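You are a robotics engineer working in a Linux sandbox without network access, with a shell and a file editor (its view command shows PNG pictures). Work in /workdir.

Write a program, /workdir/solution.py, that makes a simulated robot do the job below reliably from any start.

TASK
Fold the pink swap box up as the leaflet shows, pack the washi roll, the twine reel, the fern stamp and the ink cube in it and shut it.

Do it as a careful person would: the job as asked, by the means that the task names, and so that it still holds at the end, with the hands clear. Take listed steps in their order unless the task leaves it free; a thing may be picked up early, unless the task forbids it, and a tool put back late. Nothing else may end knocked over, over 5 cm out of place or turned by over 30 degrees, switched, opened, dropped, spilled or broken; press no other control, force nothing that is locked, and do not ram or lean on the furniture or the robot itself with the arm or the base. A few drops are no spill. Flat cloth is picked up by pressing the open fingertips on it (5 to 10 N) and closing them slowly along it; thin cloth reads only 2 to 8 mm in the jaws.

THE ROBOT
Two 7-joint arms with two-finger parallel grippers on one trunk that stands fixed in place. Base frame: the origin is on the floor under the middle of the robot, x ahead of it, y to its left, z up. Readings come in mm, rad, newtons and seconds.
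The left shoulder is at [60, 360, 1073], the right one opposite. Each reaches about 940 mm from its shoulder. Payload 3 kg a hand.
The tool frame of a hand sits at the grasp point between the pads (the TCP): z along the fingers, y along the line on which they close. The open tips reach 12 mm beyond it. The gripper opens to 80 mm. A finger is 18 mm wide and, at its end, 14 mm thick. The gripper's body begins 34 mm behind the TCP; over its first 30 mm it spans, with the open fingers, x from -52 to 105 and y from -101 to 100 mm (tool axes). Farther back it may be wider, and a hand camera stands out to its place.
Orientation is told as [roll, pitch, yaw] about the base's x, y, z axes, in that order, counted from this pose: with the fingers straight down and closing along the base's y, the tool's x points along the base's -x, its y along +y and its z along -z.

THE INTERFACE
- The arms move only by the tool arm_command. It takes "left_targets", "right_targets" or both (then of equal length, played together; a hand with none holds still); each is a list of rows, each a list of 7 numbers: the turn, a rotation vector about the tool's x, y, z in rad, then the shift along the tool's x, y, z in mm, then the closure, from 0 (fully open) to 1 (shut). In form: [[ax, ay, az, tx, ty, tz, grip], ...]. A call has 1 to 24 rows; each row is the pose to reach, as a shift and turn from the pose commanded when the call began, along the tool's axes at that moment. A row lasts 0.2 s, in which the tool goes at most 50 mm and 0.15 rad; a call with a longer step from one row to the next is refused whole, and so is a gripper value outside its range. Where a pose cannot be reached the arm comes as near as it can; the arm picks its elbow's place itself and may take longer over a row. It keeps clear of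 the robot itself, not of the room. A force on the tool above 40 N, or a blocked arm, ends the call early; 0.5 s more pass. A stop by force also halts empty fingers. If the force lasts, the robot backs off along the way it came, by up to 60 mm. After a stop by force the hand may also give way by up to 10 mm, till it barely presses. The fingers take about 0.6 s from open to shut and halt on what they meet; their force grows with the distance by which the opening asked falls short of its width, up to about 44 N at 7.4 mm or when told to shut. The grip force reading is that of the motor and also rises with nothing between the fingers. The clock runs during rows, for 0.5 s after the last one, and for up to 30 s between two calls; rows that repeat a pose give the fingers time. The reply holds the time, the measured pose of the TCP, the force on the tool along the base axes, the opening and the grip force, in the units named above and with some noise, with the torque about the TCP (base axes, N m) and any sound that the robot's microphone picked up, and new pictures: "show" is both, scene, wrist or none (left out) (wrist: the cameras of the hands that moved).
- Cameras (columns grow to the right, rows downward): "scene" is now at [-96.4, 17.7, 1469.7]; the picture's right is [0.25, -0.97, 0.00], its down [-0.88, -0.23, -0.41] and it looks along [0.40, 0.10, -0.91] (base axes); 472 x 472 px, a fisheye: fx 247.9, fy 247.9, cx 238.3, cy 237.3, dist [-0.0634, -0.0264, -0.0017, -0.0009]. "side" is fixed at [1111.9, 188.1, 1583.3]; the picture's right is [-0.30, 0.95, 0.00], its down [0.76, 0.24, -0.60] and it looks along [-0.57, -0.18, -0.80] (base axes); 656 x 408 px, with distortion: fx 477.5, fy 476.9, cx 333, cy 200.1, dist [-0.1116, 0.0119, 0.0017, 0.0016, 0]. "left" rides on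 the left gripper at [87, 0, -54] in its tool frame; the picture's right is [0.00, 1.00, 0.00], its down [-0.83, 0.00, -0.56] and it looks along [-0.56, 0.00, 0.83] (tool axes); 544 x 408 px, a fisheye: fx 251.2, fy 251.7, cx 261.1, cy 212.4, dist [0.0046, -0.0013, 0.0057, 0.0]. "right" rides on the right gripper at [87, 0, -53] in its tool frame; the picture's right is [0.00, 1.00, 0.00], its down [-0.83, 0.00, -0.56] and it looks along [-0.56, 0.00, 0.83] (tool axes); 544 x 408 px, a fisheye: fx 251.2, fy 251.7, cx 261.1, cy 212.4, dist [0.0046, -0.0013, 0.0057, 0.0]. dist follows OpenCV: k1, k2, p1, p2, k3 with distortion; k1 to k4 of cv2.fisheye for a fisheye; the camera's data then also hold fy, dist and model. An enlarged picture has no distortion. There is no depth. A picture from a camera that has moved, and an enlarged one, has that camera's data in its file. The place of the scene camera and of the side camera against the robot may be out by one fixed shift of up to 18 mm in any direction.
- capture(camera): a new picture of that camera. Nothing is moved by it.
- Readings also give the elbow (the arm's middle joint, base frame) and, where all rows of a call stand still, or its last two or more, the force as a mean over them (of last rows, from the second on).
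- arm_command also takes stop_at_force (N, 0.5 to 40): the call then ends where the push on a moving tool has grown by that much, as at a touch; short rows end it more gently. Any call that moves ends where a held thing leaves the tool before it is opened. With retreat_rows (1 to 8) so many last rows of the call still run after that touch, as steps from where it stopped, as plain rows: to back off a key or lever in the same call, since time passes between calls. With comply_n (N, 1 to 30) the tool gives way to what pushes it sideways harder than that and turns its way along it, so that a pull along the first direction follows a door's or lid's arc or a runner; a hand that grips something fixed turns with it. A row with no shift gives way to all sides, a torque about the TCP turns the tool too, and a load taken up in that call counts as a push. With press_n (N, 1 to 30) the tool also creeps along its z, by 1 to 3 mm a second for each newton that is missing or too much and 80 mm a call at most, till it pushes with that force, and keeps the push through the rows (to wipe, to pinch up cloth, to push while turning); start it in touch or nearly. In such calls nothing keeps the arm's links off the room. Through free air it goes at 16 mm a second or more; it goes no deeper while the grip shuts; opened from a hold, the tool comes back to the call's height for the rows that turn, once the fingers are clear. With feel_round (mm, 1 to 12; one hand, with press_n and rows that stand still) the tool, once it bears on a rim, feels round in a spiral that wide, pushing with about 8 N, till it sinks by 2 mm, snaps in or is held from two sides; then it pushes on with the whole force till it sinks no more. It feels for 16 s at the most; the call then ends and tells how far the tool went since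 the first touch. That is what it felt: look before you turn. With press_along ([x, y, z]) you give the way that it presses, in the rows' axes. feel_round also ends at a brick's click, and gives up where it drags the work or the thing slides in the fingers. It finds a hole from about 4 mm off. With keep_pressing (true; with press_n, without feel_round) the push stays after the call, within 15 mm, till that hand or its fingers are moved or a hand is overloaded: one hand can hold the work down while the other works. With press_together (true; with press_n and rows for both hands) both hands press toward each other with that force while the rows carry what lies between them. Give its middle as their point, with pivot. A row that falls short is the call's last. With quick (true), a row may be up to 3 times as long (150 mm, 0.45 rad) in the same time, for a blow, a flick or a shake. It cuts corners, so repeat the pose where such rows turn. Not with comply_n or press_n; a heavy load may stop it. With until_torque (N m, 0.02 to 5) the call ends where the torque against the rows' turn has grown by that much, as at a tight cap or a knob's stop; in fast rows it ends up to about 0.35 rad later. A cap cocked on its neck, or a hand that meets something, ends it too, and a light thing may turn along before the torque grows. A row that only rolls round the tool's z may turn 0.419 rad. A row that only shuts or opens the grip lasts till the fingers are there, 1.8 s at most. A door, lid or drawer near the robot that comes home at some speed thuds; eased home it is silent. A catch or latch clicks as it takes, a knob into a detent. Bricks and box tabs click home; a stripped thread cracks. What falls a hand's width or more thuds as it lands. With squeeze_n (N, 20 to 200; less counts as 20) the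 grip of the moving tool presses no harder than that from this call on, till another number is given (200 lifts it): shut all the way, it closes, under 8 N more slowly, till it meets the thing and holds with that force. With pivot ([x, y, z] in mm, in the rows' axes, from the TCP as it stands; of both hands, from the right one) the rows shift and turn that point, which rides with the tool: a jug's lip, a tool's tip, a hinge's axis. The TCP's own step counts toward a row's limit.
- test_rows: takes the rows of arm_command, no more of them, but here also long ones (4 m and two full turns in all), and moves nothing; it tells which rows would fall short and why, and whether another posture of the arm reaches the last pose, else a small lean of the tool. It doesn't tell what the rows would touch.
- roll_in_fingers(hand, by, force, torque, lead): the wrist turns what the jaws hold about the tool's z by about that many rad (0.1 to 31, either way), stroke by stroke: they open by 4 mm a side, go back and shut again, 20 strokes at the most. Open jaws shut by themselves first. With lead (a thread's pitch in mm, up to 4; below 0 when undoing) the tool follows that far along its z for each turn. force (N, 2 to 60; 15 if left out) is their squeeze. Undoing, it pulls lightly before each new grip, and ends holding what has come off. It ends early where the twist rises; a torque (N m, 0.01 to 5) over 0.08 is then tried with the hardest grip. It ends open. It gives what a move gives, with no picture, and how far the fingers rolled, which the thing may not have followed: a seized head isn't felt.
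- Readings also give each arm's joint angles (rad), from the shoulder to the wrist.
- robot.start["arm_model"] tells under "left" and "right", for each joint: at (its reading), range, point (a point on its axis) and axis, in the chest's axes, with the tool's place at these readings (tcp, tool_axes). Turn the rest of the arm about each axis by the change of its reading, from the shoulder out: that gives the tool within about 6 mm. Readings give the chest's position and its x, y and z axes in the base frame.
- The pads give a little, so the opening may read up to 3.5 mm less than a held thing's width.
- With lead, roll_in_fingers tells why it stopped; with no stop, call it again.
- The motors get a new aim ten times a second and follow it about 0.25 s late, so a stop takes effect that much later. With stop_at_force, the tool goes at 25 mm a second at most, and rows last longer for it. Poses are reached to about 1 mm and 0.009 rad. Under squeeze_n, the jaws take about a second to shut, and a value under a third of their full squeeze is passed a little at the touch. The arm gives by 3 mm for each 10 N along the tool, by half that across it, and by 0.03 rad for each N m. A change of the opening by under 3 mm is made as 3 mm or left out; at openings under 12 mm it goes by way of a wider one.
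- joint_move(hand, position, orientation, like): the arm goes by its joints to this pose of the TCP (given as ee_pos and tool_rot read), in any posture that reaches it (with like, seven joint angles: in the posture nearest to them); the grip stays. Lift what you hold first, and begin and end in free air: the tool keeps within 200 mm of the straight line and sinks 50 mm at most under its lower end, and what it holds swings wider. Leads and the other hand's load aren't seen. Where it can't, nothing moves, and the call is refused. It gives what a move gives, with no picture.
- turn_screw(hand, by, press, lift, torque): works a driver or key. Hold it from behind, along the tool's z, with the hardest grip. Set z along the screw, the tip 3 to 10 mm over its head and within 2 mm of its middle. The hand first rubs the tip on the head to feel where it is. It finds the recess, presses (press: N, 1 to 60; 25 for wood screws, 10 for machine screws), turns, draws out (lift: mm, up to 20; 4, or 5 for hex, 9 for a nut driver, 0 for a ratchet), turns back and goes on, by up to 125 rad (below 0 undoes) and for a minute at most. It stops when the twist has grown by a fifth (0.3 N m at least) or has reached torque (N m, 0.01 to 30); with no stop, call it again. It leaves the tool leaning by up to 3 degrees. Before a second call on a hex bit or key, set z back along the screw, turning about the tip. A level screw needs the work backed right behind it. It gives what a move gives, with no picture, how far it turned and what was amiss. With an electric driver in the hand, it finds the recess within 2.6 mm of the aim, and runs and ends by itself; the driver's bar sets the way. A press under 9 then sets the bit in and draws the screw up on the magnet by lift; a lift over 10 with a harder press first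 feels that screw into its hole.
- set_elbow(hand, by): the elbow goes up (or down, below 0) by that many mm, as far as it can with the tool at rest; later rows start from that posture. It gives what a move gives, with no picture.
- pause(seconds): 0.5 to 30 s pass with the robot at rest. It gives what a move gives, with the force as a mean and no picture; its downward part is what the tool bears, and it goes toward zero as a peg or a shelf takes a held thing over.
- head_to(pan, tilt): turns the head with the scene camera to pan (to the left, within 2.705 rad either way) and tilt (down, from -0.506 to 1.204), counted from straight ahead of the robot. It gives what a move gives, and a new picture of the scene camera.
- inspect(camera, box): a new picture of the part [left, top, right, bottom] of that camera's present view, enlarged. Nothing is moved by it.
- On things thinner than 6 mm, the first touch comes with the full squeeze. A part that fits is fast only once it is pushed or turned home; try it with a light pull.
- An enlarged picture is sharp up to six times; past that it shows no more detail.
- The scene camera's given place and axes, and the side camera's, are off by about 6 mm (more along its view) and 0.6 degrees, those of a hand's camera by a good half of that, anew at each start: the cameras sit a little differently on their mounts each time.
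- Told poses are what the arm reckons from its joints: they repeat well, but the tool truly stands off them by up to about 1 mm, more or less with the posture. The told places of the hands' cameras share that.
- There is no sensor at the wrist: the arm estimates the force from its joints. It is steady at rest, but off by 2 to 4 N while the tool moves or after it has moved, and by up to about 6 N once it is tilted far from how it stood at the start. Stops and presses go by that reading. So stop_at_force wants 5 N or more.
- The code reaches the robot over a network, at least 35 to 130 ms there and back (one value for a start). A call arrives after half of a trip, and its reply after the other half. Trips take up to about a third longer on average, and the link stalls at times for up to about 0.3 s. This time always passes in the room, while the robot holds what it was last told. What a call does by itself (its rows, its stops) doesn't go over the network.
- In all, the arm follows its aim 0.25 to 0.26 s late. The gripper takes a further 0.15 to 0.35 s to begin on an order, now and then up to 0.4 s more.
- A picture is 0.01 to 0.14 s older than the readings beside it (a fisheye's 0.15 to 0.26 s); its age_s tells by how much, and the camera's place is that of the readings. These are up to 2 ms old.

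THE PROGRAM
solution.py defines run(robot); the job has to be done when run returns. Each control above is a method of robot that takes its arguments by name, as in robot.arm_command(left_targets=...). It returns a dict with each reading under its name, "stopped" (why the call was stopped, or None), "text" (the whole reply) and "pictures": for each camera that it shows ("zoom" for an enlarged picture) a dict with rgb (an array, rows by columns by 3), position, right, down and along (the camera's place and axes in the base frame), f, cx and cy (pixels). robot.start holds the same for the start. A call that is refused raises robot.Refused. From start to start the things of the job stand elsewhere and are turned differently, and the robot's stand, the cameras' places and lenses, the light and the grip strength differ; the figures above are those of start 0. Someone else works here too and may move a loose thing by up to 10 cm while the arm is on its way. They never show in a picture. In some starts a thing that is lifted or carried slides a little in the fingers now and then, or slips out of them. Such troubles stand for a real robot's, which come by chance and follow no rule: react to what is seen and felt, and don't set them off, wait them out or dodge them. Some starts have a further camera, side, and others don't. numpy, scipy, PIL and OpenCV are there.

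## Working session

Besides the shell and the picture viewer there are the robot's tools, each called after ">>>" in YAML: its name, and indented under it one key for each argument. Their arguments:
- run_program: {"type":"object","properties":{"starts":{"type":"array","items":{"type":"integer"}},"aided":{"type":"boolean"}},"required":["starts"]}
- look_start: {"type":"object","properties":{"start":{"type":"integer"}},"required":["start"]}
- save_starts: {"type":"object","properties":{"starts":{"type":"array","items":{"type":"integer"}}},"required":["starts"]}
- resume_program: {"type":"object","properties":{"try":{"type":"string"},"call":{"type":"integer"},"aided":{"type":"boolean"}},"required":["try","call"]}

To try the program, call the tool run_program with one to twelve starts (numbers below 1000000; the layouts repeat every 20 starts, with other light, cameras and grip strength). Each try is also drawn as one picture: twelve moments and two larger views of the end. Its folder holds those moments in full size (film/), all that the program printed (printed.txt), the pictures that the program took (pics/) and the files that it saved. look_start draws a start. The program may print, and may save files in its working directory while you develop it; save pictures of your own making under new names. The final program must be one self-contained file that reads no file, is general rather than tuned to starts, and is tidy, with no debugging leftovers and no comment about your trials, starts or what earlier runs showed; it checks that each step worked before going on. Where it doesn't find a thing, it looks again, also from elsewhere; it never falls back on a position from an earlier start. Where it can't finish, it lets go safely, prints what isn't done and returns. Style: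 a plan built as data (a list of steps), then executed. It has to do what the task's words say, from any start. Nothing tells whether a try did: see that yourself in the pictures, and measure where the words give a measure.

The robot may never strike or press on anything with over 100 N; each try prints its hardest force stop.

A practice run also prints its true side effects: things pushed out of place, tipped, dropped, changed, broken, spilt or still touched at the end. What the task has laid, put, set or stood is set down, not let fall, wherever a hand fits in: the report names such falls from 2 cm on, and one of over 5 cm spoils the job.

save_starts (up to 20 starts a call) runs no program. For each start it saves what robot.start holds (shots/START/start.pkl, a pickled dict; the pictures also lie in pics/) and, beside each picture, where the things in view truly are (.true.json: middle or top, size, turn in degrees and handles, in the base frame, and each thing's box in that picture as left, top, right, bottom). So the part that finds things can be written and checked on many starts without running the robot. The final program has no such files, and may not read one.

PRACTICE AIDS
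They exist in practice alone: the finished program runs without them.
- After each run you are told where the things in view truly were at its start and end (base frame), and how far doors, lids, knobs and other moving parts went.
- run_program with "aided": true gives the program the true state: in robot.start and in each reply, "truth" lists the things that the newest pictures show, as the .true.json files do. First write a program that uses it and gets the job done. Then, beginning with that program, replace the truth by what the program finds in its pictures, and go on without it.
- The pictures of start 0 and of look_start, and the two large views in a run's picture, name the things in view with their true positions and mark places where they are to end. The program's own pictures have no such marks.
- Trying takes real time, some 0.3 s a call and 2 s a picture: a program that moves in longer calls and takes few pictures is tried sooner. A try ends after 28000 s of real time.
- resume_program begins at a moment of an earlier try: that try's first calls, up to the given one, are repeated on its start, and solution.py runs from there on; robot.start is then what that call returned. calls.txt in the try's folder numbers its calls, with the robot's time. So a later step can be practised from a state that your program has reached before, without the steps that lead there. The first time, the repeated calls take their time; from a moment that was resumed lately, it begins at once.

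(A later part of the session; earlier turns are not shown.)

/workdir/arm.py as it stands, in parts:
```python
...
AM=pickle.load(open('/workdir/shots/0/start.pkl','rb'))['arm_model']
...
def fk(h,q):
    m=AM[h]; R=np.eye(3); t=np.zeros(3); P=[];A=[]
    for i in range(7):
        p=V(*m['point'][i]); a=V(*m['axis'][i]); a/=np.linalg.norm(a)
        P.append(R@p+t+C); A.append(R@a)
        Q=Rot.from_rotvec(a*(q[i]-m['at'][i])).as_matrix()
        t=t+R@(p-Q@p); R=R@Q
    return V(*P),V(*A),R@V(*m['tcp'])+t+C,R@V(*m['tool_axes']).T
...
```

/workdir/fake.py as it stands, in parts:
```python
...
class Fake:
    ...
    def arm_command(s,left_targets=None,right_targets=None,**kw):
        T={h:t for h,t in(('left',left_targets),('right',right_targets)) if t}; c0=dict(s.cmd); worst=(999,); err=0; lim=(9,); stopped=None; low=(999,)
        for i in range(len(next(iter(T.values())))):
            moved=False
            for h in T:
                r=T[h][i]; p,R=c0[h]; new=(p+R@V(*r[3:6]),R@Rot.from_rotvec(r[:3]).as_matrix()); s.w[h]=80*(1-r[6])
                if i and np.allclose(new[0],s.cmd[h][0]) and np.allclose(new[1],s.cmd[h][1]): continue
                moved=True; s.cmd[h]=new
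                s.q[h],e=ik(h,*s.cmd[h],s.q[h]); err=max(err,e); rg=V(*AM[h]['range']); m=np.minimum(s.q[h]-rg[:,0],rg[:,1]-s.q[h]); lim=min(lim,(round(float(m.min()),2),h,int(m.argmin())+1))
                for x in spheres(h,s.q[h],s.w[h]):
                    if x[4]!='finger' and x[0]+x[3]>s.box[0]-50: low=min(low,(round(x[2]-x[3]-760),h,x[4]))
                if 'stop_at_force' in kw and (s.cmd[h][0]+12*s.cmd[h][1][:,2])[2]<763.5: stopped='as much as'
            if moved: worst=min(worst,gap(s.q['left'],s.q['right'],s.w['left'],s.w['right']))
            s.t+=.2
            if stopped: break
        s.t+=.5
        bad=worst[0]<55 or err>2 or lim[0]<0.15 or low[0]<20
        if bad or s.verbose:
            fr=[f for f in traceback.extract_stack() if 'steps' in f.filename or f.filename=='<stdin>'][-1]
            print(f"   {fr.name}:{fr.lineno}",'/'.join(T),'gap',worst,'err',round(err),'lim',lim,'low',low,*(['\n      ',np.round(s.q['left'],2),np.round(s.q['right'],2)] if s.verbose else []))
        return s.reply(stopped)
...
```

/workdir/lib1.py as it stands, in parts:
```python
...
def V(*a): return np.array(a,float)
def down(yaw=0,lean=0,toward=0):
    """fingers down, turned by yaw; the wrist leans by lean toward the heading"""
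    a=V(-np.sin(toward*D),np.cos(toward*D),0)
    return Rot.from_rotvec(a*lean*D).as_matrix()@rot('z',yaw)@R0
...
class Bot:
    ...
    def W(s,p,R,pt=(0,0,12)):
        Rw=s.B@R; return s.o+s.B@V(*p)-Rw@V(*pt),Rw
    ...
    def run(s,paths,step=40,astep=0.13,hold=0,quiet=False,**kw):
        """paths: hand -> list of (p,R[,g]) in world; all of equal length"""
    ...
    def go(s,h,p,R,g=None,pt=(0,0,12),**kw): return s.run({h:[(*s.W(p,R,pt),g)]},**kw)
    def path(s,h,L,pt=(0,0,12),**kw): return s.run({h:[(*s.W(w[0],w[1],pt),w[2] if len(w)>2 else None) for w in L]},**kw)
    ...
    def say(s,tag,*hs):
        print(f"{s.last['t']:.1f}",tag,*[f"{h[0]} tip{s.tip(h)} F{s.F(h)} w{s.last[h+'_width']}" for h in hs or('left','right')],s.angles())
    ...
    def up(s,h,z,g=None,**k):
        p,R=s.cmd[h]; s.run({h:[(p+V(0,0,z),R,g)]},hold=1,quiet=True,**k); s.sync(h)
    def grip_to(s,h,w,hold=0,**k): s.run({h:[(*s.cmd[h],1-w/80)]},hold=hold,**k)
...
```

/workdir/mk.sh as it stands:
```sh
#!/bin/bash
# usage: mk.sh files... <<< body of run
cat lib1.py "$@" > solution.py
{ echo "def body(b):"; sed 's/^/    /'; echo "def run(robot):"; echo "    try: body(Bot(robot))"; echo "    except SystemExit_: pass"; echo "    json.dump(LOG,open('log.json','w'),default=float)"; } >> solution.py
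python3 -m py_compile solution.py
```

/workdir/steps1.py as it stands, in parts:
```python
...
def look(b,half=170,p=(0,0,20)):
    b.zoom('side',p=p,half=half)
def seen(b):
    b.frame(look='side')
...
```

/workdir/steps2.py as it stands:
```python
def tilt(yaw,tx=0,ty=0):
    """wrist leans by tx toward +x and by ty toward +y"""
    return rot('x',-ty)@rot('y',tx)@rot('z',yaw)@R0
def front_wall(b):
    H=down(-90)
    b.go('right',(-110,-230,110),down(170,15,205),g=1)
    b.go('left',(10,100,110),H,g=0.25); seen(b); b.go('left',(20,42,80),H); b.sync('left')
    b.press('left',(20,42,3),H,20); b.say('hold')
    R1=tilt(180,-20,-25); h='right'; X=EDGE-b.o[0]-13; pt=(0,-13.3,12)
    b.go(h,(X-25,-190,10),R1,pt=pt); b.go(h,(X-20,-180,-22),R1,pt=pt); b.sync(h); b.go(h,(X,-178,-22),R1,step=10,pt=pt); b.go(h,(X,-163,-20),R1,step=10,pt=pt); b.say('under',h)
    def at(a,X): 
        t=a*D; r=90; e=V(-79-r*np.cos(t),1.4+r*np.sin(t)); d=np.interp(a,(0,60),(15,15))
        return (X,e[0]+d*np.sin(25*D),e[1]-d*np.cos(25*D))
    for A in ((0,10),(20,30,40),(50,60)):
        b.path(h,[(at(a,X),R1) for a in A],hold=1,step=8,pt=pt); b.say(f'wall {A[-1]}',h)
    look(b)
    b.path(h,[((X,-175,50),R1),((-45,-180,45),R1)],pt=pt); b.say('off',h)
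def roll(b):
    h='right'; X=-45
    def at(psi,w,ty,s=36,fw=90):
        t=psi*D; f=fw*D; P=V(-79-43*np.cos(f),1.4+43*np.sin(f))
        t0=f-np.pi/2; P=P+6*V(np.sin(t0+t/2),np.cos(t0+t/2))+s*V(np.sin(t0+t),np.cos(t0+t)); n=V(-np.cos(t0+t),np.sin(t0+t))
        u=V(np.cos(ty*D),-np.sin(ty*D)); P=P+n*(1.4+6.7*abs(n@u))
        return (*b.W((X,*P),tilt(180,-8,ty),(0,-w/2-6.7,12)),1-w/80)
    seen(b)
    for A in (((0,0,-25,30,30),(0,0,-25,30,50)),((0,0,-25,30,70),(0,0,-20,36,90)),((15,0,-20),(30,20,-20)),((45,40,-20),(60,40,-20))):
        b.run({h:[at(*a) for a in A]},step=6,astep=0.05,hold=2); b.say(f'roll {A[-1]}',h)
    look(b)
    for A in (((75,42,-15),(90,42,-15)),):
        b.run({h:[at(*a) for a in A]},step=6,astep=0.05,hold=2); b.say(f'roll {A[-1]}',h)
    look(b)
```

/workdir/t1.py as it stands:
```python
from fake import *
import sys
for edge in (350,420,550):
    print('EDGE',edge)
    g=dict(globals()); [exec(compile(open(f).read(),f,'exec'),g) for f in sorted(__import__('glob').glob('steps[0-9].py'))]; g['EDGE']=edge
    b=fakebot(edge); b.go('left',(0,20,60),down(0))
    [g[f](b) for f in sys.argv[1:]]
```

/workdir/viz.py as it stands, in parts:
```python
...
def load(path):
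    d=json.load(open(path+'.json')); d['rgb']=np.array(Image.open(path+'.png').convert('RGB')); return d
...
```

View /workdir/my/sheet.png

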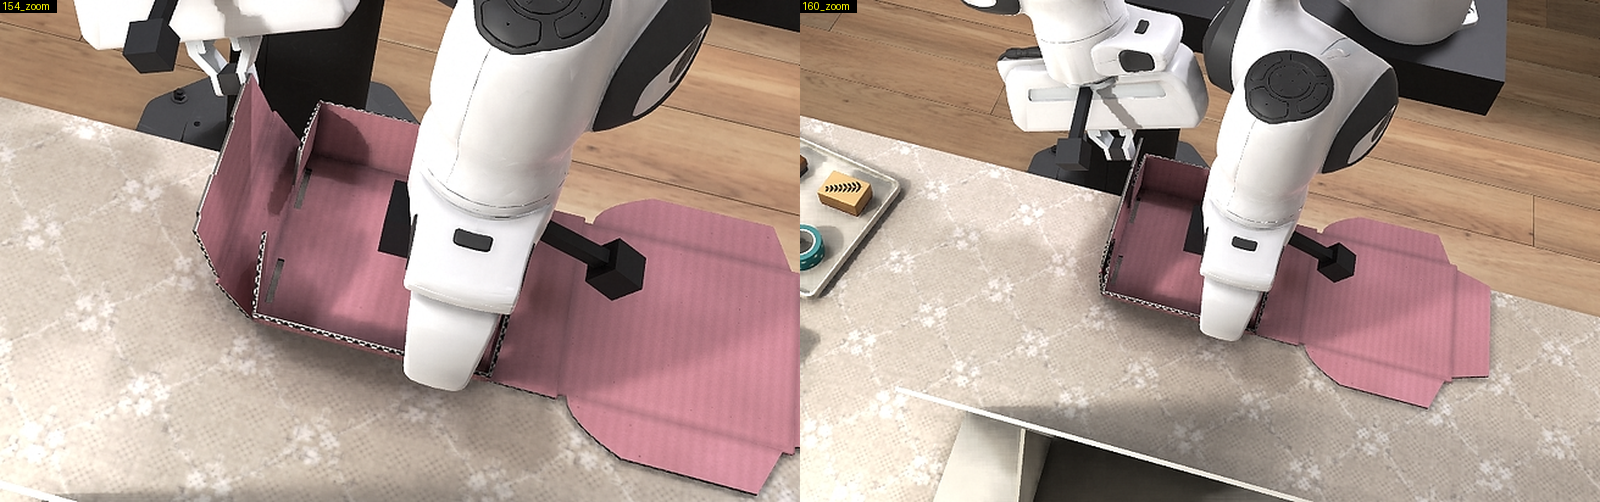

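```bash
cd /workdir; python3 - <<'E'
s=open('steps2.py').read()
s=s[:s.index('def roll')]
s=s.replace("b.path(h,[((X,-175,50),R1),((-45,-180,45),R1)],pt=pt); b.say('off',h)","b.path(h,[((X,-180,50),R1),((-45,-195,60),R1)],pt=pt); b.say('off',h)")
s+='''def flap(psi,s=36,fw=90):
    t=psi*D; f=fw*D; P=V(-79-43*np.cos(f),1.4+43*np.sin(f)); t0=f-np.pi/2
    P=P+6*V(np.sin(t0+t/2),np.cos(t0+t/2))+s*V(np.sin(t0+t),np.cos(t0+t)); n=V(-np.cos(t0+t),np.sin(t0+t))
    return P+1.4*n,n
def roll1(b):
    h='right'; X=0; R=tilt(90,0,-15); pt=(-7,0,11)
    b.go(h,(X,-195,60),R,pt=pt); seen(b); b.go(h,(X,-180,28),R,pt=pt)
    for A in (((0,30,25),(0,30,40),(0,30,55)),((0,32,70),(0,36,90)),((15,38),(30,38)),((45,38),(60,38)),((75,38),(90,38))):
        b.path(h,[((X,*flap(*a)[0]),R) for a in A],pt=pt,step=6,hold=2); b.say(f'roll {A[-1]}',h)
        if A[-1][0] in(30,90): look(b)
def roll2(b):
    h='right'; X=0
    b.up('left',25); b.go('left',(20,42,75),down(-90)); b.go('left',(0,220,130),down(-90)); b.say('free',h)
    def at(psi,w,s=34):
        P,n=flap(psi,s)
        return (*b.W((X,*P),down(180),(0,-w/2-1,11.5)),1-w/80)
    b.run({h:[at(95,0)]},astep=0.1,hold=1); b.say('turned',h)
    b.run({h:[at(95,44)]},step=3,hold=2); b.say('open',h); look(b)
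    for A in (((105,43),(120,39)),((135,34),(150,27)),((165,20),)):
        b.run({h:[at(*a) for a in A]},step=4,astep=0.05,hold=2); b.say(f'roll {A[-1]}',h)
    look(b)
    p,R=b.W((X,-76,9),down(180))
    b.run({h:[(p,R,1)]},step=2,hold=6,squeeze_n=30); b.say('pinch',h); look(b)
    b.grip_to(h,40,hold=2); b.up(h,55); b.say('off',h); b.go(h,(-30,-200,100),down(150)); look(b); b.say('end')
'''
open('steps2.py','w').write(s)
E
python3 t1.py front_wall roll1 roll2; ./mk.sh steps1.py steps2.py <<'E'
seen(b); front_wall(b); roll1(b); roll2(b)
E
```

```text
EDGE 350
   front_wall:6 right gap (102, 'body', 'body') err 0 lim (0.09, 'right', 4) low (182, 'right', 'cam')
   front_wall:10 right gap (135, 'j6', 'body') err 0 lim (0.11, 'right', 5) low (77, 'right', 'cam')
   front_wall:10 right gap (153, 'body', 'body') err 0 lim (0.11, 'right', 5) low (45, 'right', 'cam')
   front_wall:10 right gap (142, 'lbox', 'body') err 0 lim (0.09, 'right', 5) low (45, 'right', 'cam')
   front_wall:10 right gap (130, 'lbox', 'body') err 0 lim (0.12, 'right', 5) low (46, 'right', 'cam')
   front_wall:17 right gap (100, 'j6', 'body') err 0 lim (0.08, 'right', 5) low (117, 'right', 'cam')
   roll1:24 right gap (141, 'j6', 'body') err 12 lim (0.0, 'right', 6) low (82, 'right', 'body')
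   roll1:24 right gap (141, 'lbox', 'lbox') err 0 lim (0.02, 'right', 6) low (53, 'right', 'cam')
   roll1:26 right gap (84, 'wrist', 'j6') err 10 lim (0.0, 'right', 6) low (55, 'right', 'cam')
   roll1:26 right gap (28, 'wrist', 'j6') err 46 lim (0.0, 'right', 6) low (92, 'right', 'cam')
   roll1:26 right gap (9, 'wrist', 'j6') err 65 lim (0.0, 'right', 6) low (99, 'right', 'cam')
   roll1:26 right gap (-10, 'wrist', 'j6') err 70 lim (0.0, 'right', 6) low (84, 'right', 'cam')
   roll1:26 right gap (-23, 'wrist', 'j6') err 69 lim (0.0, 'right', 6) low (65, 'right', 'cam')
   roll2:30 left gap (-24, 'wrist', 'j6') err 0 lim (0.3, 'left', 4) low (76, 'left', 'body')
   roll2:30 left gap (-24, 'wrist', 'j6') err 0 lim (0.28, 'left', 4) low (99, 'left', 'body')
   roll2:30 left gap (10, 'wrist', 'j6') err 0 lim (0.13, 'left', 4) low (133, 'left', 'body')
   roll2:34 right gap (67, 'lbox', 'body') err 253 lim (0.0, 'right', 5) low (55, 'right', 'body')
   roll2:35 right gap (70, 'lbox', 'body') err 248 lim (0.0, 'right', 5) low (65, 'right', 'body')
   roll2:37 right gap (96, 'lbox', 'body') err 211 lim (0.0, 'right', 5) low (49, 'right', 'body')
   roll2:37 right gap (96, 'lbox', 'j6') err 197 lim (0.0, 'right', 5) low (35, 'right', 'body')
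   roll2:37 right gap (99, 'lbox', 'j6') err 176 lim (0.0, 'right', 5) low (31, 'right', 'body')
   roll2:40 right gap (102, 'lbox', 'j6') err 169 lim (0.0, 'right', 5) low (28, 'right', 'body')
   roll2:41 right gap (102, 'lbox', 'j6') err 166 lim (0.0, 'right', 5) low (28, 'right', 'body')
   roll2:41 right gap (102, 'j6', 'j6') err 209 lim (0.0, 'right', 5) low (55, 'right', 'body')
   roll2:41 right gap (120, 'j6', 'j6') err 176 lim (0.0, 'right', 5) low (89, 'right', 'body')
EDGE 420
   front_wall:10 right gap (140, 'j6', 'body') err 0 lim (0.07, 'right', 5) low (77, 'right', 'cam')
   front_wall:10 right gap (153, 'body', 'body') err 0 lim (0.07, 'right', 5) low (45, 'right', 'cam')
   front_wall:10 right gap (142, 'lbox', 'body') err 0 lim (0.07, 'right', 5) low (45, 'right', 'cam')
   front_wall:10 right gap (130, 'lbox', 'body') err 0 lim (0.09, 'right', 5) low (46, 'right', 'cam')
   front_wall:15 right gap (129, 'lbox', 'body') err 0 lim (0.13, 'right', 5) low (54, 'right', 'cam')
   front_wall:17 right gap (104, 'j6', 'body') err 0 lim (0.09, 'right', 5) low (117, 'right', 'cam')
   roll1:24 right gap (142, 'wrist', 'body') err 36 lim (0.0, 'right', 6) low (80, 'right', 'cam')
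   roll1:24 right gap (140, 'lbox', 'lbox') err 12 lim (0.0, 'right', 6) low (51, 'right', 'cam')
   roll1:26 right gap (67, 'wrist', 'j6') err 60 lim (0.0, 'right', 5) low (52, 'right', 'cam')
   roll1:26 right gap (30, 'wrist', 'j6') err 119 lim (0.0, 'right', 5) low (83, 'right', 'cam')
   roll1:26 right gap (7, 'wrist', 'lbox') err 142 lim (0.0, 'right', 6) low (94, 'right', 'cam')
   roll1:26 right gap (-7, 'wrist', 'j6') err 153 lim (0.0, 'right', 6) low (80, 'right', 'cam')
   roll1:26 right gap (-21, 'wrist', 'j6') err 153 lim (0.0, 'right', 6) low (60, 'right', 'cam')
   roll2:30 left gap (-25, 'wrist', 'j6') err 0 lim (0.51, 'left', 4) low (75, 'left', 'body')
   roll2:30 left gap (-25, 'wrist', 'j6') err 0 lim (0.49, 'left', 4) low (99, 'left', 'body')
   roll2:30 left gap (9, 'wrist', 'j6') err 0 lim (0.35, 'left', 4) low (133, 'left', 'body')
   roll2:34 right gap (60, 'lbox', 'body') err 402 lim (0.0, 'right', 5) low (60, 'right', 'body')
   roll2:35 right gap (63, 'lbox', 'body') err 391 lim (0.0, 'right', 5) low (80, 'right', 'body')
   roll2:37 right gap (84, 'lbox', 'body') err 326 lim (0.0, 'right', 5) low (62, 'right', 'body')
   roll2:37 right gap (89, 'lbox', 'body') err 313 lim (0.0, 'right', 5) low (44, 'right', 'body')
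   roll2:37 right gap (102, 'lbox', 'body') err 287 lim (0.0, 'right', 5) low (38, 'right', 'body')
   roll2:40 right gap (108, 'lbox', 'body') err 277 lim (0.0, 'right', 5) low (34, 'right', 'body')
   roll2:41 right gap (109, 'lbox', 'j6') err 274 lim (0.0, 'right', 5) low (34, 'right', 'body')
   roll2:41 right gap (96, 'lbox', 'body') err 312 lim (0.0, 'right', 5) low (64, 'right', 'body')
   roll2:41 right gap (117, 'j6', 'j6') err 261 lim (0.0, 'right', 5) low (93, 'right', 'body')
EDGE 550
   front_wall:10 right gap (138, 'j6', 'body') err 0 lim (0.12, 'right', 6) low (77, 'right', 'cam')
   front_wall:10 right gap (153, 'body', 'body') err 0 lim (0.09, 'right', 6) low (45, 'right', 'cam')
   front_wall:10 right gap (142, 'lbox', 'body') err 0 lim (0.1, 'right', 6) low (45, 'right', 'cam')
   front_wall:10 right gap (130, 'lbox', 'body') err 0 lim (0.14, 'right', 6) low (46, 'right', 'cam')
   roll1:26 right gap (51, 'wrist', 'lbox') err 0 lim (1.04, 'right', 2) low (94, 'right', 'cam')
   roll1:26 right gap (30, 'wrist', 'lbox') err 0 lim (1.0, 'right', 2) low (109, 'right', 'cam')
   roll1:26 right gap (18, 'wrist', 'lbox') err 0 lim (0.95, 'right', 2) low (95, 'right', 'cam')
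   roll1:26 right gap (15, 'lbox', 'lbox') err 0 lim (0.9, 'right', 2) low (76, 'right', 'cam')
   roll2:30 left gap (0, 'lbox', 'lbox') err 0 lim (0.95, 'left', 4) low (75, 'left', 'body')
   roll2:30 left gap (-1, 'lbox', 'lbox') err 0 lim (0.93, 'left', 4) low (99, 'left', 'body')
   roll2:30 left gap (40, 'lbox', 'lbox') err 0 lim (0.79, 'left', 4) low (133, 'left', 'body')
```

```bash
cd /workdir; cat > /tmp/sw.py <<'E'
import sys; sys.path.insert(0,'/workdir')
from arm import *
import glob
print([np.round(AM['right']['range'],2)],AM['right']['at'])
def swivel(h,q):
    P,A,x,R=fk(h,q); S=P[1];W=P[5];E=P[3]; u=(W-S)/np.linalg.norm(W-S); e=(E-S)-((E-S)@u)*u; z=V(0,0,1)-u[2]*u; z/=np.linalg.norm(z); y=np.cross(z,u)
    return np.degrees(np.arctan2(e@y,e@z))
for f in sorted(glob.glob('/workdir/runs/02[1235]*/log.json'))+sorted(glob.glob('/workdir/runs/02[1235]*/*/log.json')):
    L=json.load(open(f)); print(f)
    for r in L[::max(1,len(L)//14)]:
        print(round(r['t']),'L',round(swivel('left',r['L'])),np.round(r['L'],1),' R',round(swivel('right',r['R'])),np.round(r['R'],1))
E
python3 /tmp/sw.py
```

```text
[array([[-2.9,  2.9],
       [-1.7,  1.7],
       [-2.9,  2.9],
       [ 0.1,  3. ],
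       [-2.9,  2.9],
       [-0.6,  3.1],
       [-3.6,  2.1]])] [0.08936, -0.39794, 0.07941, 2.56738, 0.0356, 0.97302, 0.1405]
/workdir/runs/021_start0/log.json
0 L 1 [ 0.2  0.3  0.1  1.9 -0.   1.   0.3]  R 2 [ 0.1 -0.4  0.1  2.6  0.   1.   0.1]
4 L 2 [ 0.3  0.7  0.1  1.9 -0.1  0.5  0.4]  R 2 [ 0.1 -0.4  0.1  2.6  0.   1.   0.1]
12 L 1 [ 0.3  0.4  0.1  2.4 -0.1  0.3  0.4]  R 2 [ 0.1 -0.4  0.1  2.6  0.   1.   0.1]
16 L 2 [ 0.3  0.5  0.1  2.3 -0.1  0.4  0.4]  R 2 [ 0.1 -0.4  0.1  2.6  0.   1.   0.1]
20 L 1 [ 0.3  0.4  0.1  2.3 -0.1  0.4  0.4]  R 2 [ 0.1 -0.4  0.1  2.6  0.   1.   0.1]
26 L 3 [0.1 0.8 0.1 1.3 0.  1.5 0.1]  R -10 [ 0.6  0.7  0.2  1.9  0.1  0.4 -0.9]
31 L 4 [0.1 0.9 0.1 1.3 0.  1.3 0.2]  R -10 [ 0.6  0.8  0.2  1.9  0.1  0.3 -0.9]
35 L 4 [0.1 0.9 0.1 1.4 0.  1.2 0.2]  R -4 [ 0.7  0.7  0.1  2.   0.   0.1 -0.8]
41 L 3 [0.1 0.8 0.1 1.5 0.  1.2 0.2]  R -10 [ 0.6  0.8  0.2  1.9  0.1  0.3 -0.9]
56 L 2 [0.1 0.8 0.1 1.4 0.  1.4 0.1]  R -10 [ 0.6  0.8  0.3  1.9  0.1  0.3 -0.9]
63 L 5 [-0.2  0.3  0.3  2.3 -0.1  0.6 -1.4]  R 4 [ 1.3  0.2 -0.5  2.5 -0.4  0.3  0.9]
68 L 13 [-0.2  0.6  0.4  2.2 -0.5  0.4 -2.5]  R 4 [ 1.3  0.2 -0.5  2.5 -0.4  0.3  0.9]
73 L 13 [-0.2  0.6  0.4  2.2 -0.5  0.4 -2.5]  R 26 [ 1.6  0.8 -0.6  2.1 -0.4  0.1  1.6]
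78 L 13 [-0.2  0.6  0.4  2.2 -0.5  0.4 -2.5]  R 22 [ 1.5  0.7 -0.6  2.1 -0.4  0.2  1.5]
/workdir/runs/022_start0/log.json
57 L 2 [0.1 0.8 0.1 1.4 0.  1.4 0.1]  R -9 [ 0.5  0.6  0.3  1.9  0.1  0.5 -0.9]
62 L 4 [-0.2  0.2  0.3  2.3 -0.1  0.6 -1.3]  R -2 [ 0.6  0.1  0.2  2.5 -0.6  0.4 -1.3]
67 L 18 [-0.2  0.7  0.5  2.  -0.3  0.9 -2.7]  R -2 [ 0.6  0.1  0.2  2.5 -0.6  0.4 -1.3]
70 L 18 [-0.2  0.7  0.5  2.  -0.3  0.9 -2.7]  R -2 [ 0.6  0.1  0.2  2.5 -0.6  0.4 -1.3]
73 L 19 [-0.2  0.7  0.5  2.  -0.3  0.9 -2.7]  R -2 [ 0.9  0.7  0.1  2.  -1.4  0.4 -0.9]
76 L 19 [-0.2  0.7  0.5  2.  -0.3  0.9 -2.7]  R -2 [ 0.9  0.6  0.1  2.  -1.3  0.4 -1. ]
79 L 18 [-0.2  0.7  0.5  2.  -0.3  0.9 -2.7]  R -3 [ 0.8  0.6  0.1  2.  -1.2  0.4 -1.2]
94 L 18 [-0.2  0.7  0.5  2.  -0.3  0.9 -2.7]  R -2 [ 0.5  0.2  0.2  2.4 -0.1  0.6 -1.1]
99 L 3 [-0.2  0.2  0.3  2.4 -0.1  0.5 -1.4]  R -2 [ 0.5  0.2  0.2  2.4 -0.1  0.6 -1.1]
102 L 5 [-0.2  0.4  0.2  2.4 -0.3  0.3 -1.3]  R -3 [ 0.6  0.5  0.1  1.9 -0.1  0.8 -0.9]
105 L 5 [-0.2  0.5  0.2  2.4 -0.3  0.3 -1.3]  R -3 [ 0.6  0.5  0.1  1.9 -0.1  0.8 -0.9]
108 L 5 [-0.2  0.5  0.2  2.4 -0.3  0.3 -1.3]  R -4 [ 0.5  1.1  0.1  1.1 -0.1  1.  -1. ]
113 L 5 [-0.2  0.5  0.2  2.4 -0.3  0.3 -1.3]  R -5 [ 0.6  1.1  0.1  1.1 -0.1  0.9 -0.9]
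124 L 5 [-0.2  0.5  0.2  2.4 -0.3  0.3 -1.3]  R -5 [ 0.6  1.   0.1  1.2 -0.1  0.9 -0.8]
127 L 5 [-0.2  0.5  0.2  2.4 -0.3  0.3 -1.3]  R -4 [ 0.7  0.4  0.2  2.2 -0.1  0.5 -0.6]
131 L 5 [-0.2  0.5  0.2  2.4 -0.3  0.3 -1.3]  R -4 [ 0.7  0.6  0.1  2.  -0.1  0.5 -0.6]
140 L 5 [-0.2  0.5  0.2  2.4 -0.3  0.3 -1.3]  R -5 [ 0.7  0.7  0.1  1.8 -0.2  0.6 -0.6]
145 L 5 [-0.2  0.5  0.2  2.4 -0.3  0.3 -1.3]  R -5 [ 0.7  0.6  0.2  1.9 -0.1  0.7 -0.6]
/workdir/runs/023_start0/log.json
95 L 17 [-0.3  0.6  0.6  2.  -0.2  1.  -2.7]  R -2 [ 0.5  0.2  0.2  2.4 -0.1  0.6 -1.1]
101 L 5 [-0.1  0.5  0.2  2.4 -0.3  0.3 -1.2]  R -3 [ 0.6  0.4  0.1  1.9 -0.1  0.8 -0.9]
106 L 5 [-0.1  0.5  0.2  2.4 -0.3  0.3 -1.2]  R -3 [ 0.5  0.8  0.1  1.6 -0.1  0.8 -0.9]
111 L 5 [-0.1  0.5  0.2  2.4 -0.3  0.3 -1.2]  R -4 [ 0.6  0.8  0.1  1.7 -0.1  0.7 -0.8]
118 L 6 [-0.1  0.5  0.2  2.4 -0.3  0.3 -1.2]  R -4 [ 0.6  0.8  0.1  1.7 -0.1  0.7 -0.8]
122 L 6 [-0.1  0.5  0.2  2.4 -0.3  0.3 -1.2]  R -3 [ 0.7  0.6  0.1  2.1 -0.1  0.5 -0.7]
128 L 6 [-0.1  0.5  0.2  2.4 -0.3  0.3 -1.2]  R -4 [ 0.6  0.8  0.1  1.8 -0.1  0.6 -0.8]
135 L 6 [-0.1  0.5  0.2  2.4 -0.3  0.3 -1.2]  R -4 [ 0.6  0.6  0.1  1.8 -0.1  0.7 -0.8]
139 L 2 [-0.3  0.1  0.3  2.4 -0.1  0.6 -1.5]  R -3 [ 0.5  0.5  0.1  2.  -0.1  0.7 -0.9]
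144 L 2 [-0.3  0.1  0.3  2.4 -0.1  0.6 -1.5]  R -4 [ 0.6  0.8  0.1  1.8 -0.1  0.6 -0.8]
148 L 7 [-0.1  0.6  0.2  2.1 -0.3  0.5 -1.3]  R -4 [ 0.6  0.8  0.1  1.8 -0.1  0.6 -0.8]
153 L 6 [-0.1  0.5  0.2  2.3 -0.3  0.4 -1.2]  R -4 [ 0.6  0.8  0.1  1.8 -0.1  0.6 -0.8]
161 L 6 [-0.1  0.3  0.3  2.3 -0.2  0.5 -1.2]  R -4 [ 0.6  0.8  0.1  1.8 -0.1  0.6 -0.8]
166 L 5 [-0.1  0.4  0.2  2.5 -0.3  0.3 -1.2]  R -4 [ 0.6  0.8  0.1  1.8 -0.1  0.6 -0.8]
171 L 5 [ 0.   0.4  0.2  2.4 -0.3  0.3 -1.1]  R -4 [ 0.6  0.8  0.1  1.8 -0.1  0.6 -0.8]
178 L 3 [-0.3  0.2  0.3  2.4 -0.1  0.5 -1.5]  R -4 [ 0.6  0.8  0.1  1.8 -0.1  0.6 -0.8]
/workdir/runs/025_start0/log.json
180 L 3 [-0.3  0.2  0.3  2.4 -0.1  0.5 -1.5]  R -4 [ 0.6  0.6  0.1  1.8 -0.1  0.7 -0.8]
183 L 3 [-0.3  0.2  0.3  2.4 -0.1  0.5 -1.5]  R -2 [ 0.3  0.1  0.3  2.6 -0.4  0.2 -2. ]
185 L 4 [-0.2  0.2  0.3  2.4 -0.1  0.6 -1.3]  R -2 [ 0.3  0.1  0.3  2.6 -0.4  0.2 -2. ]
186 L 6 [-0.1  0.3  0.3  2.3 -0.2  0.5 -1.1]  R -2 [ 0.3  0.1  0.3  2.6 -0.4  0.2 -2. ]
187 L 7 [-0.   0.5  0.3  2.2 -0.3  0.4 -1.1]  R -2 [ 0.3  0.1  0.3  2.6 -0.4  0.2 -2. ]
189 L 7 [-0.   0.5  0.2  2.2 -0.3  0.4 -1.1]  R -2 [ 0.3  0.1  0.3  2.6 -0.4  0.2 -2. ]
191 L 7 [-0.   0.5  0.2  2.2 -0.3  0.4 -1.1]  R -2 [ 0.3  0.1  0.3  2.6 -0.4  0.2 -2. ]
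192 L 7 [-0.   0.5  0.2  2.2 -0.3  0.4 -1.1]  R 9 [ 0.8  0.6 -0.2  2.5 -0.5 -0.6 -1.9]
193 L 7 [-0.   0.5  0.2  2.2 -0.3  0.4 -1.1]  R 2 [ 0.6  0.7 -0.1  2.4 -0.3 -0.6 -2.1]
194 L 7 [-0.   0.5  0.2  2.2 -0.3  0.4 -1.1]  R 2 [ 0.6  0.7 -0.1  2.4 -0.4 -0.5 -2.1]
195 L 7 [-0.   0.5  0.2  2.2 -0.3  0.4 -1.1]  R 2 [ 0.6  0.7 -0.   2.4 -0.3 -0.5 -2.1]
196 L 7 [-0.   0.5  0.2  2.2 -0.3  0.4 -1.1]  R 2 [ 0.6  0.7 -0.   2.4 -0.4 -0.5 -2.1]
198 L 7 [-0.   0.5  0.2  2.2 -0.3  0.4 -1.1]  R 0 [ 0.6  0.5 -0.   2.4 -0.4 -0.4 -2.1]
200 L 7 [-0.   0.5  0.2  2.2 -0.3  0.4 -1.1]  R 0 [ 0.7  0.5  0.   2.4 -0.4 -0.3 -2. ]
201 L 7 [-0.   0.5  0.2  2.2 -0.3  0.4 -1.1]  R -1 [ 0.5  0.5  0.   2.4 -0.5 -0.4 -2.1]
204 L 7 [-0.   0.5  0.2  2.2 -0.3  0.4 -1.1]  R -22 [-0.1  0.7  0.6  2.2 -0.7  0.  -2.1]
208 L 7 [-0.   0.5  0.2  2.2 -0.3  0.4 -1.1]  R -20 [ 0.   0.6  0.6  2.1 -0.6  0.2 -2. ]
208 L 7 [-0.   0.5  0.2  2.2 -0.3  0.4 -1.1]  R -20 [ 0.   0.6  0.6  2.1 -0.6  0.2 -2. ]
```

```bash
cd /workdir; cat >> arm.py <<'E'
def swivel(P):
    S=P[1];W=P[5];E=P[3]; u=(W-S)/np.linalg.norm(W-S); e=(E-S)-((E-S)@u)*u; z=V(0,0,1)-u[2]*u; z/=np.linalg.norm(z); y=np.cross(z,u)
    return np.arctan2(e@y,e@z),u,e
def ik7(h,p,R,q,sw=0.):
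    q=V(*q); rg=V(*AM[h]['range'])
    for _ in range(40):
        P,A,x,Rx=fk(h,q); e=np.r_[(p-x)/300,Rot.from_matrix(R@Rx.T).as_rotvec()]
        J=np.r_[np.cross(A,x-P).T/300,A.T]; Ji=J.T@np.linalg.inv(J@J.T+1e-5*np.eye(6)); d=Ji@e
        n=np.linalg.svd(J)[2][-1]; s0=swivel(P)[0]; ds=(swivel(fk(h,q+1e-3*n)[0])[0]-s0)/1e-3
        es=sw-s0; d+=n*np.clip(es*ds/(ds*ds+1e-3),-.2,.2)
        q=q+d*min(1,0.3/(abs(d).max()+1e-9))
        if abs(e).max()<1e-4 and abs(es)<2e-3: break
    P,A,x,Rx=fk(h,q)
    return q,np.linalg.norm(p-x)+300*Rot.from_matrix(R@Rx.T).magnitude(),np.minimum(q-rg[:,0],rg[:,1]-q).min()
def iks(h,p,R,q):
    best=None
    for sw in (4 if h=='left' else -3,12,-12,24,-24):
        r=ik7(h,p,R,q,sw*D)
        if best is None or r[2]>best[2]+.03: best=r
        if best[2]>0.03: break
    return best[:2]
E
sed -i 's/s.q\[h\],e=ik(h,/s.q[h],e=iks(h,/' fake.py
python3 - <<'E'
s=open('/workdir/steps2.py').read()
s=s.replace("h='right'; X=0; R=tilt(90,0,-15); pt=(-7,0,11)","h='right'; X=-35; R=tilt(90,0,-15); pt=(-7,0,11)")
s=s.replace("((45,38),(60,38)),((75,38),(90,38))):","((45,36),(60,34)),((75,30),(90,28))):")
s=s.replace("b.path(h,[((X,*flap(*a)[0]),R) for a in A],pt=pt,step=6,hold=2)","b.path(h,[((X,*flap(*a)[0]),tilt(90,0,-15 if a[2:] and a[2]<60 else -25)) for a in A],pt=pt,step=6,hold=2)")
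s=s.replace("""    h='right'; X=0
    b.up('left',25); b.go('left',(20,42,75),down(-90))""","""    h='right'; X=-35
    b.up('left',12); b.path('left',[((20,55,45),down(-90)),((20,90,70),down(-90))])""")
s=s.replace("def at(psi,w,s=34):","def at(psi,w):\n        s=np.interp(psi,(95,135),(28,34))").replace("at(95,44)","at(95,38)").replace("((105,43),(120,39))","((105,39),(120,38))")
open('/workdir/steps2.py','w').write(s)
E
sed -i 's/for edge in (350,420,550)/for edge in (350,420,500)/' t1.py; time python3 t1.py front_wall roll1 roll2; python3 -c "
from arm import *; print(np.array(AM['right']['range']).tolist(),np.array(AM['left']['range']).tolist())"
```

```text
EDGE 350
   front_wall:6 right gap (102, 'body', 'body') err 0 lim (0.11, 'right', 4) low (182, 'right', 'cam')
   front_wall:7 left gap (102, 'body', 'body') err 0 lim (0.14, 'left', 3) low (111, 'left', 'body')
   front_wall:10 right gap (84, 'j6', 'body') err 0 lim (0.09, 'right', 5) low (77, 'right', 'cam')
   front_wall:10 right gap (99, 'j6', 'j6') err 0 lim (0.05, 'right', 5) low (45, 'right', 'cam')
   front_wall:10 right gap (95, 'j6', 'j6') err 0 lim (0.03, 'right', 5) low (45, 'right', 'cam')
   front_wall:10 right gap (80, 'j6', 'j6') err 0 lim (0.05, 'right', 5) low (46, 'right', 'cam')
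   front_wall:15 right gap (81, 'j6', 'j6') err 0 lim (0.09, 'right', 5) low (54, 'right', 'cam')
   front_wall:15 right gap (48, 'j6', 'body') err 0 lim (0.04, 'right', 5) low (78, 'right', 'cam')
   front_wall:15 right gap (21, 'j6', 'body') err 0 lim (0.13, 'right', 5) low (118, 'right', 'cam')
   front_wall:17 right gap (48, 'j6', 'body') err 0 lim (0.09, 'right', 5) low (117, 'right', 'cam')
   roll1:24 right gap (79, 'j6', 'body') err 1 lim (0.13, 'right', 5) low (85, 'right', 'cam')
   roll1:26 right gap (50, 'j6', 'lbox') err 0 lim (0.51, 'right', 4) low (55, 'right', 'cam')
   roll1:26 right gap (15, 'j6', 'lbox') err 0 lim (0.56, 'right', 4) low (82, 'right', 'cam')
   roll1:26 right gap (1, 'j6', 'lbox') err 0 lim (0.67, 'right', 4) low (88, 'right', 'cam')
   roll1:26 right gap (2, 'fore', 'j6') err 0 lim (0.72, 'right', 4) low (72, 'right', 'cam')
   roll1:26 right gap (-7, 'fore', 'j6') err 0 lim (0.75, 'right', 6) low (55, 'right', 'cam')
   roll2:30 left gap (-6, 'fore', 'j6') err 0 lim (0.36, 'left', 3) low (63, 'left', 'body')
   roll2:30 left gap (8, 'j6', 'j6') err 0 lim (0.26, 'left', 4) low (92, 'left', 'body')
   roll2:30 left gap (108, 'j6', 'j6') err 0 lim (0.13, 'left', 4) low (132, 'left', 'body')
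EDGE 420
   front_wall:10 right gap (143, 'j6', 'body') err 2 lim (-0.1, 'right', 6) low (77, 'right', 'cam')
   front_wall:10 right gap (153, 'body', 'body') err 0 lim (-0.14, 'right', 6) low (45, 'right', 'cam')
   front_wall:10 right gap (142, 'lbox', 'body') err 0 lim (-0.13, 'right', 6) low (45, 'right', 'cam')
   front_wall:10 right gap (130, 'lbox', 'body') err 0 lim (-0.09, 'right', 6) low (46, 'right', 'cam')
   front_wall:15 right gap (129, 'lbox', 'body') err 0 lim (-0.06, 'right', 6) low (54, 'right', 'cam')
   front_wall:15 right gap (105, 'j6', 'body') err 0 lim (-0.01, 'right', 6) low (78, 'right', 'cam')
   front_wall:15 right gap (75, 'j6', 'body') err 0 lim (0.11, 'right', 6) low (118, 'right', 'cam')
   front_wall:17 right gap (107, 'j6', 'body') err 0 lim (0.05, 'right', 6) low (117, 'right', 'cam')
   roll1:24 right gap (144, 'wrist', 'body') err 1 lim (0.14, 'right', 6) low (85, 'right', 'cam')
   roll1:26 right gap (53, 'wrist', 'lbox') err 0 lim (0.8, 'right', 4) low (88, 'right', 'cam')
   roll1:26 right gap (45, 'wrist', 'lbox') err 0 lim (0.84, 'right', 6) low (72, 'right', 'cam')
   roll1:26 right gap (45, 'lbox', 'lbox') err 0 lim (0.82, 'right', 6) low (55, 'right', 'cam')
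   roll2:30 left gap (41, 'lbox', 'lbox') err 0 lim (0.52, 'left', 4) low (63, 'left', 'body')
   roll2:30 left gap (48, 'lbox', 'lbox') err 0 lim (0.45, 'left', 4) low (92, 'left', 'body')
EDGE 500
   front_wall:10 right gap (132, 'j6', 'body') err 0 lim (0.05, 'right', 5) low (77, 'right', 'cam')
   front_wall:15 right gap (129, 'lbox', 'body') err 0 lim (0.04, 'right', 5) low (54, 'right', 'cam')
   front_wall:15 right gap (95, 'j6', 'body') err 0 lim (0.11, 'right', 5) low (78, 'right', 'cam')
   front_wall:15 right gap (65, 'j6', 'body') err 1 lim (0.07, 'right', 5) low (118, 'right', 'cam')
   roll1:24 right gap (135, 'wrist', 'j6') err 2 lim (-0.13, 'right', 6) low (85, 'right', 'cam')
   roll1:24 right gap (124, 'wrist', 'j6') err 0 lim (-0.1, 'right', 6) low (53, 'right', 'cam')
   roll1:26 right gap (62, 'wrist', 'j6') err 0 lim (-0.21, 'right', 6) low (55, 'right', 'cam')
   roll1:26 right gap (71, 'wrist', 'j6') err 0 lim (-0.19, 'right', 6) low (82, 'right', 'cam')
   roll1:26 right gap (47, 'wrist', 'j6') err 0 lim (-0.19, 'right', 6) low (88, 'right', 'cam')
   roll1:26 right gap (29, 'wrist', 'j6') err 0 lim (-0.2, 'right', 6) low (72, 'right', 'cam')
   roll1:26 right gap (27, 'wrist', 'j6') err 0 lim (-0.19, 'right', 6) low (55, 'right', 'cam')
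   roll2:30 left gap (27, 'wrist', 'j6') err 0 lim (0.77, 'left', 4) low (63, 'left', 'body')
   roll2:30 left gap (40, 'wrist', 'j6') err 0 lim (0.71, 'left', 4) low (92, 'left', 'body')
   roll2:35 right gap (87, 'j6', 'j6') err 43 lim (-0.91, 'right', 6) low (57, 'right', 'cam')
   roll2:36 right gap (88, 'j6', 'j6') err 41 lim (-0.92, 'right', 6) low (107, 'right', 'body')
   roll2:38 right gap (99, 'j6', 'j6') err 35 lim (-0.92, 'right', 6) low (92, 'right', 'body')
   roll2:38 right gap (105, 'j6', 'j6') err 35 lim (-0.89, 'right', 6) low (77, 'right', 'body')
   roll2:38 right gap (115, 'j6', 'j6') err 33 lim (-0.87, 'right', 6) low (72, 'right', 'body')
   roll2:41 right gap (117, 'lbox', 'j6') err 33 lim (-0.87, 'right', 6) low (69, 'right', 'body')
   roll2:42 right gap (118, 'lbox', 'j6') err 33 lim (-0.87, 'right', 6) low (69, 'right', 'body')
   roll2:42 right gap (98, 'j6', 'j6') err 32 lim (-0.95, 'right', 6) low (97, 'right', 'body')
   roll2:42 right gap (114, 'j6', 'j6') err 0 lim (-1.07, 'right', 6) low (118, 'right', 'body')
[[-2.86234, 2.86234], [-1.72788, 1.72788], [-2.86234, 2.86234], [0.10472, 3.03687], [-2.86234, 2.86234], [-0.57596, 3.12414], [-3.64774, 2.07694]] [[-2.86234, 2.86234], [-1.72788, 1.72788], [-2.86234, 2.86234], [0.10472, 3.03687], [-2.86234, 2.86234], [-0.57596, 3.12414], [-3.64774, 2.07694]]
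real	0m7.288s
user	0m7.421s
sys	0m0.056s
```

```bash
cd /workdir; cat >> arm.py <<'E'
def iks(h,p,R,q):
    q=V(*q); rg=V(*AM[h]['range']); sw=(4 if h=='left' else -3)*D
    def cost(q):
        m=np.minimum(q-rg[:,0],rg[:,1]-q)
        return (swivel(fk(h,q)[0])[0]-sw)**2+0.01*q[4]**2+30*(np.maximum(0,0.08-m)**2).sum()
    for it in range(14):
        P,A,x,Rx=fk(h,q); e=np.r_[(p-x)/300,Rot.from_matrix(R@Rx.T).as_rotvec()]
        J=np.r_[np.cross(A,x-P).T/300,A.T]; d=J.T@np.linalg.solve(J@J.T+1e-3*np.eye(6),e)
        if it<4:
            n=np.linalg.svd(J)[2][-1]; g=(cost(q+1e-3*n)-cost(q-1e-3*n))/2e-3; d-=n*np.clip(g*.6,-.03,.03)
        elif abs(e).max()<3e-4: break
        q=np.clip(q+d*min(1,0.1/(abs(d).max()+1e-9)),rg[:,0],rg[:,1])
    P,A,x,Rx=fk(h,q)
    return q,np.linalg.norm(p-x)+300*Rot.from_matrix(R@Rx.T).magnitude()
E
sed -i 's/lim\[0\]<0.15/lim[0]<0.04/; s/worst\[0\]<55/worst[0]<50/' fake.py; time python3 t1.py front_wall roll1 roll2
```

```text
EDGE 350
   front_wall:10 right gap (138, 'j6', 'body') err 0 lim (0.03, 'right', 5) low (77, 'right', 'cam')
   front_wall:17 right gap (102, 'j6', 'body') err 0 lim (0.02, 'right', 5) low (117, 'right', 'cam')
   roll1:26 right gap (45, 'wrist', 'lbox') err 0 lim (0.7, 'right', 4) low (72, 'right', 'cam')
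   roll1:26 right gap (45, 'lbox', 'lbox') err 0 lim (0.71, 'right', 6) low (55, 'right', 'cam')
   roll2:30 left gap (41, 'lbox', 'lbox') err 0 lim (0.31, 'left', 4) low (63, 'left', 'body')
   roll2:30 left gap (48, 'lbox', 'lbox') err 0 lim (0.23, 'left', 4) low (92, 'left', 'body')
EDGE 420
   front_wall:10 right gap (146, 'j6', 'body') err 136 lim (0.0, 'right', 6) low (56, 'right', 'cam')
   front_wall:10 right gap (178, 'lbox', 'body') err 130 lim (0.0, 'right', 6) low (20, 'right', 'cam')
   front_wall:10 right gap (155, 'lbox', 'body') err 107 lim (0.0, 'right', 6) low (19, 'right', 'cam')
   front_wall:10 right gap (137, 'lbox', 'body') err 56 lim (0.0, 'right', 6) low (27, 'right', 'cam')
   front_wall:15 right gap (130, 'body', 'body') err 33 lim (0.0, 'right', 6) low (42, 'right', 'cam')
   front_wall:15 right gap (108, 'j6', 'body') err 6 lim (0.0, 'right', 6) low (75, 'right', 'cam')
   roll1:26 right gap (45, 'wrist', 'lbox') err 0 lim (0.82, 'right', 6) low (72, 'right', 'cam')
   roll1:26 right gap (45, 'lbox', 'lbox') err 0 lim (0.8, 'right', 6) low (55, 'right', 'cam')
   roll2:30 left gap (41, 'lbox', 'lbox') err 0 lim (0.52, 'left', 4) low (63, 'left', 'body')
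   roll2:30 left gap (48, 'lbox', 'lbox') err 0 lim (0.45, 'left', 4) low (92, 'left', 'body')
EDGE 500
   front_wall:10 right gap (153, 'body', 'body') err 0 lim (0.01, 'right', 6) low (45, 'right', 'cam')
   front_wall:10 right gap (142, 'lbox', 'body') err 0 lim (0.03, 'right', 6) low (45, 'right', 'cam')
   roll1:26 right gap (45, 'wrist', 'lbox') err 0 lim (0.94, 'right', 6) low (72, 'right', 'cam')
   roll1:26 right gap (45, 'lbox', 'lbox') err 0 lim (0.92, 'right', 6) low (55, 'right', 'cam')
   roll2:30 left gap (41, 'lbox', 'lbox') err 0 lim (0.77, 'left', 4) low (63, 'left', 'body')
   roll2:30 left gap (48, 'lbox', 'lbox') err 0 lim (0.71, 'left', 4) low (92, 'left', 'body')
real	0m2.865s
user	0m3.011s
sys	0m0.044s
```

```bash
cd /workdir; tail -12 runs/025_start0/calls.txt;  ./mk.sh steps1.py steps2.py <<'E'
seen(b); roll1(b); roll2(b)
E
```

```text
117 194.1 s arm_command
118 195.1 s arm_command
119 196.4 s arm_command
120 198.4 s arm_command
121 199.9 s arm_command
122 200.0 s inspect
123 201.2 s arm_command
124 201.2 s capture
125 204.4 s arm_command
126 207.6 s arm_command
127 208.4 s arm_command
128 208.4 s inspect
```

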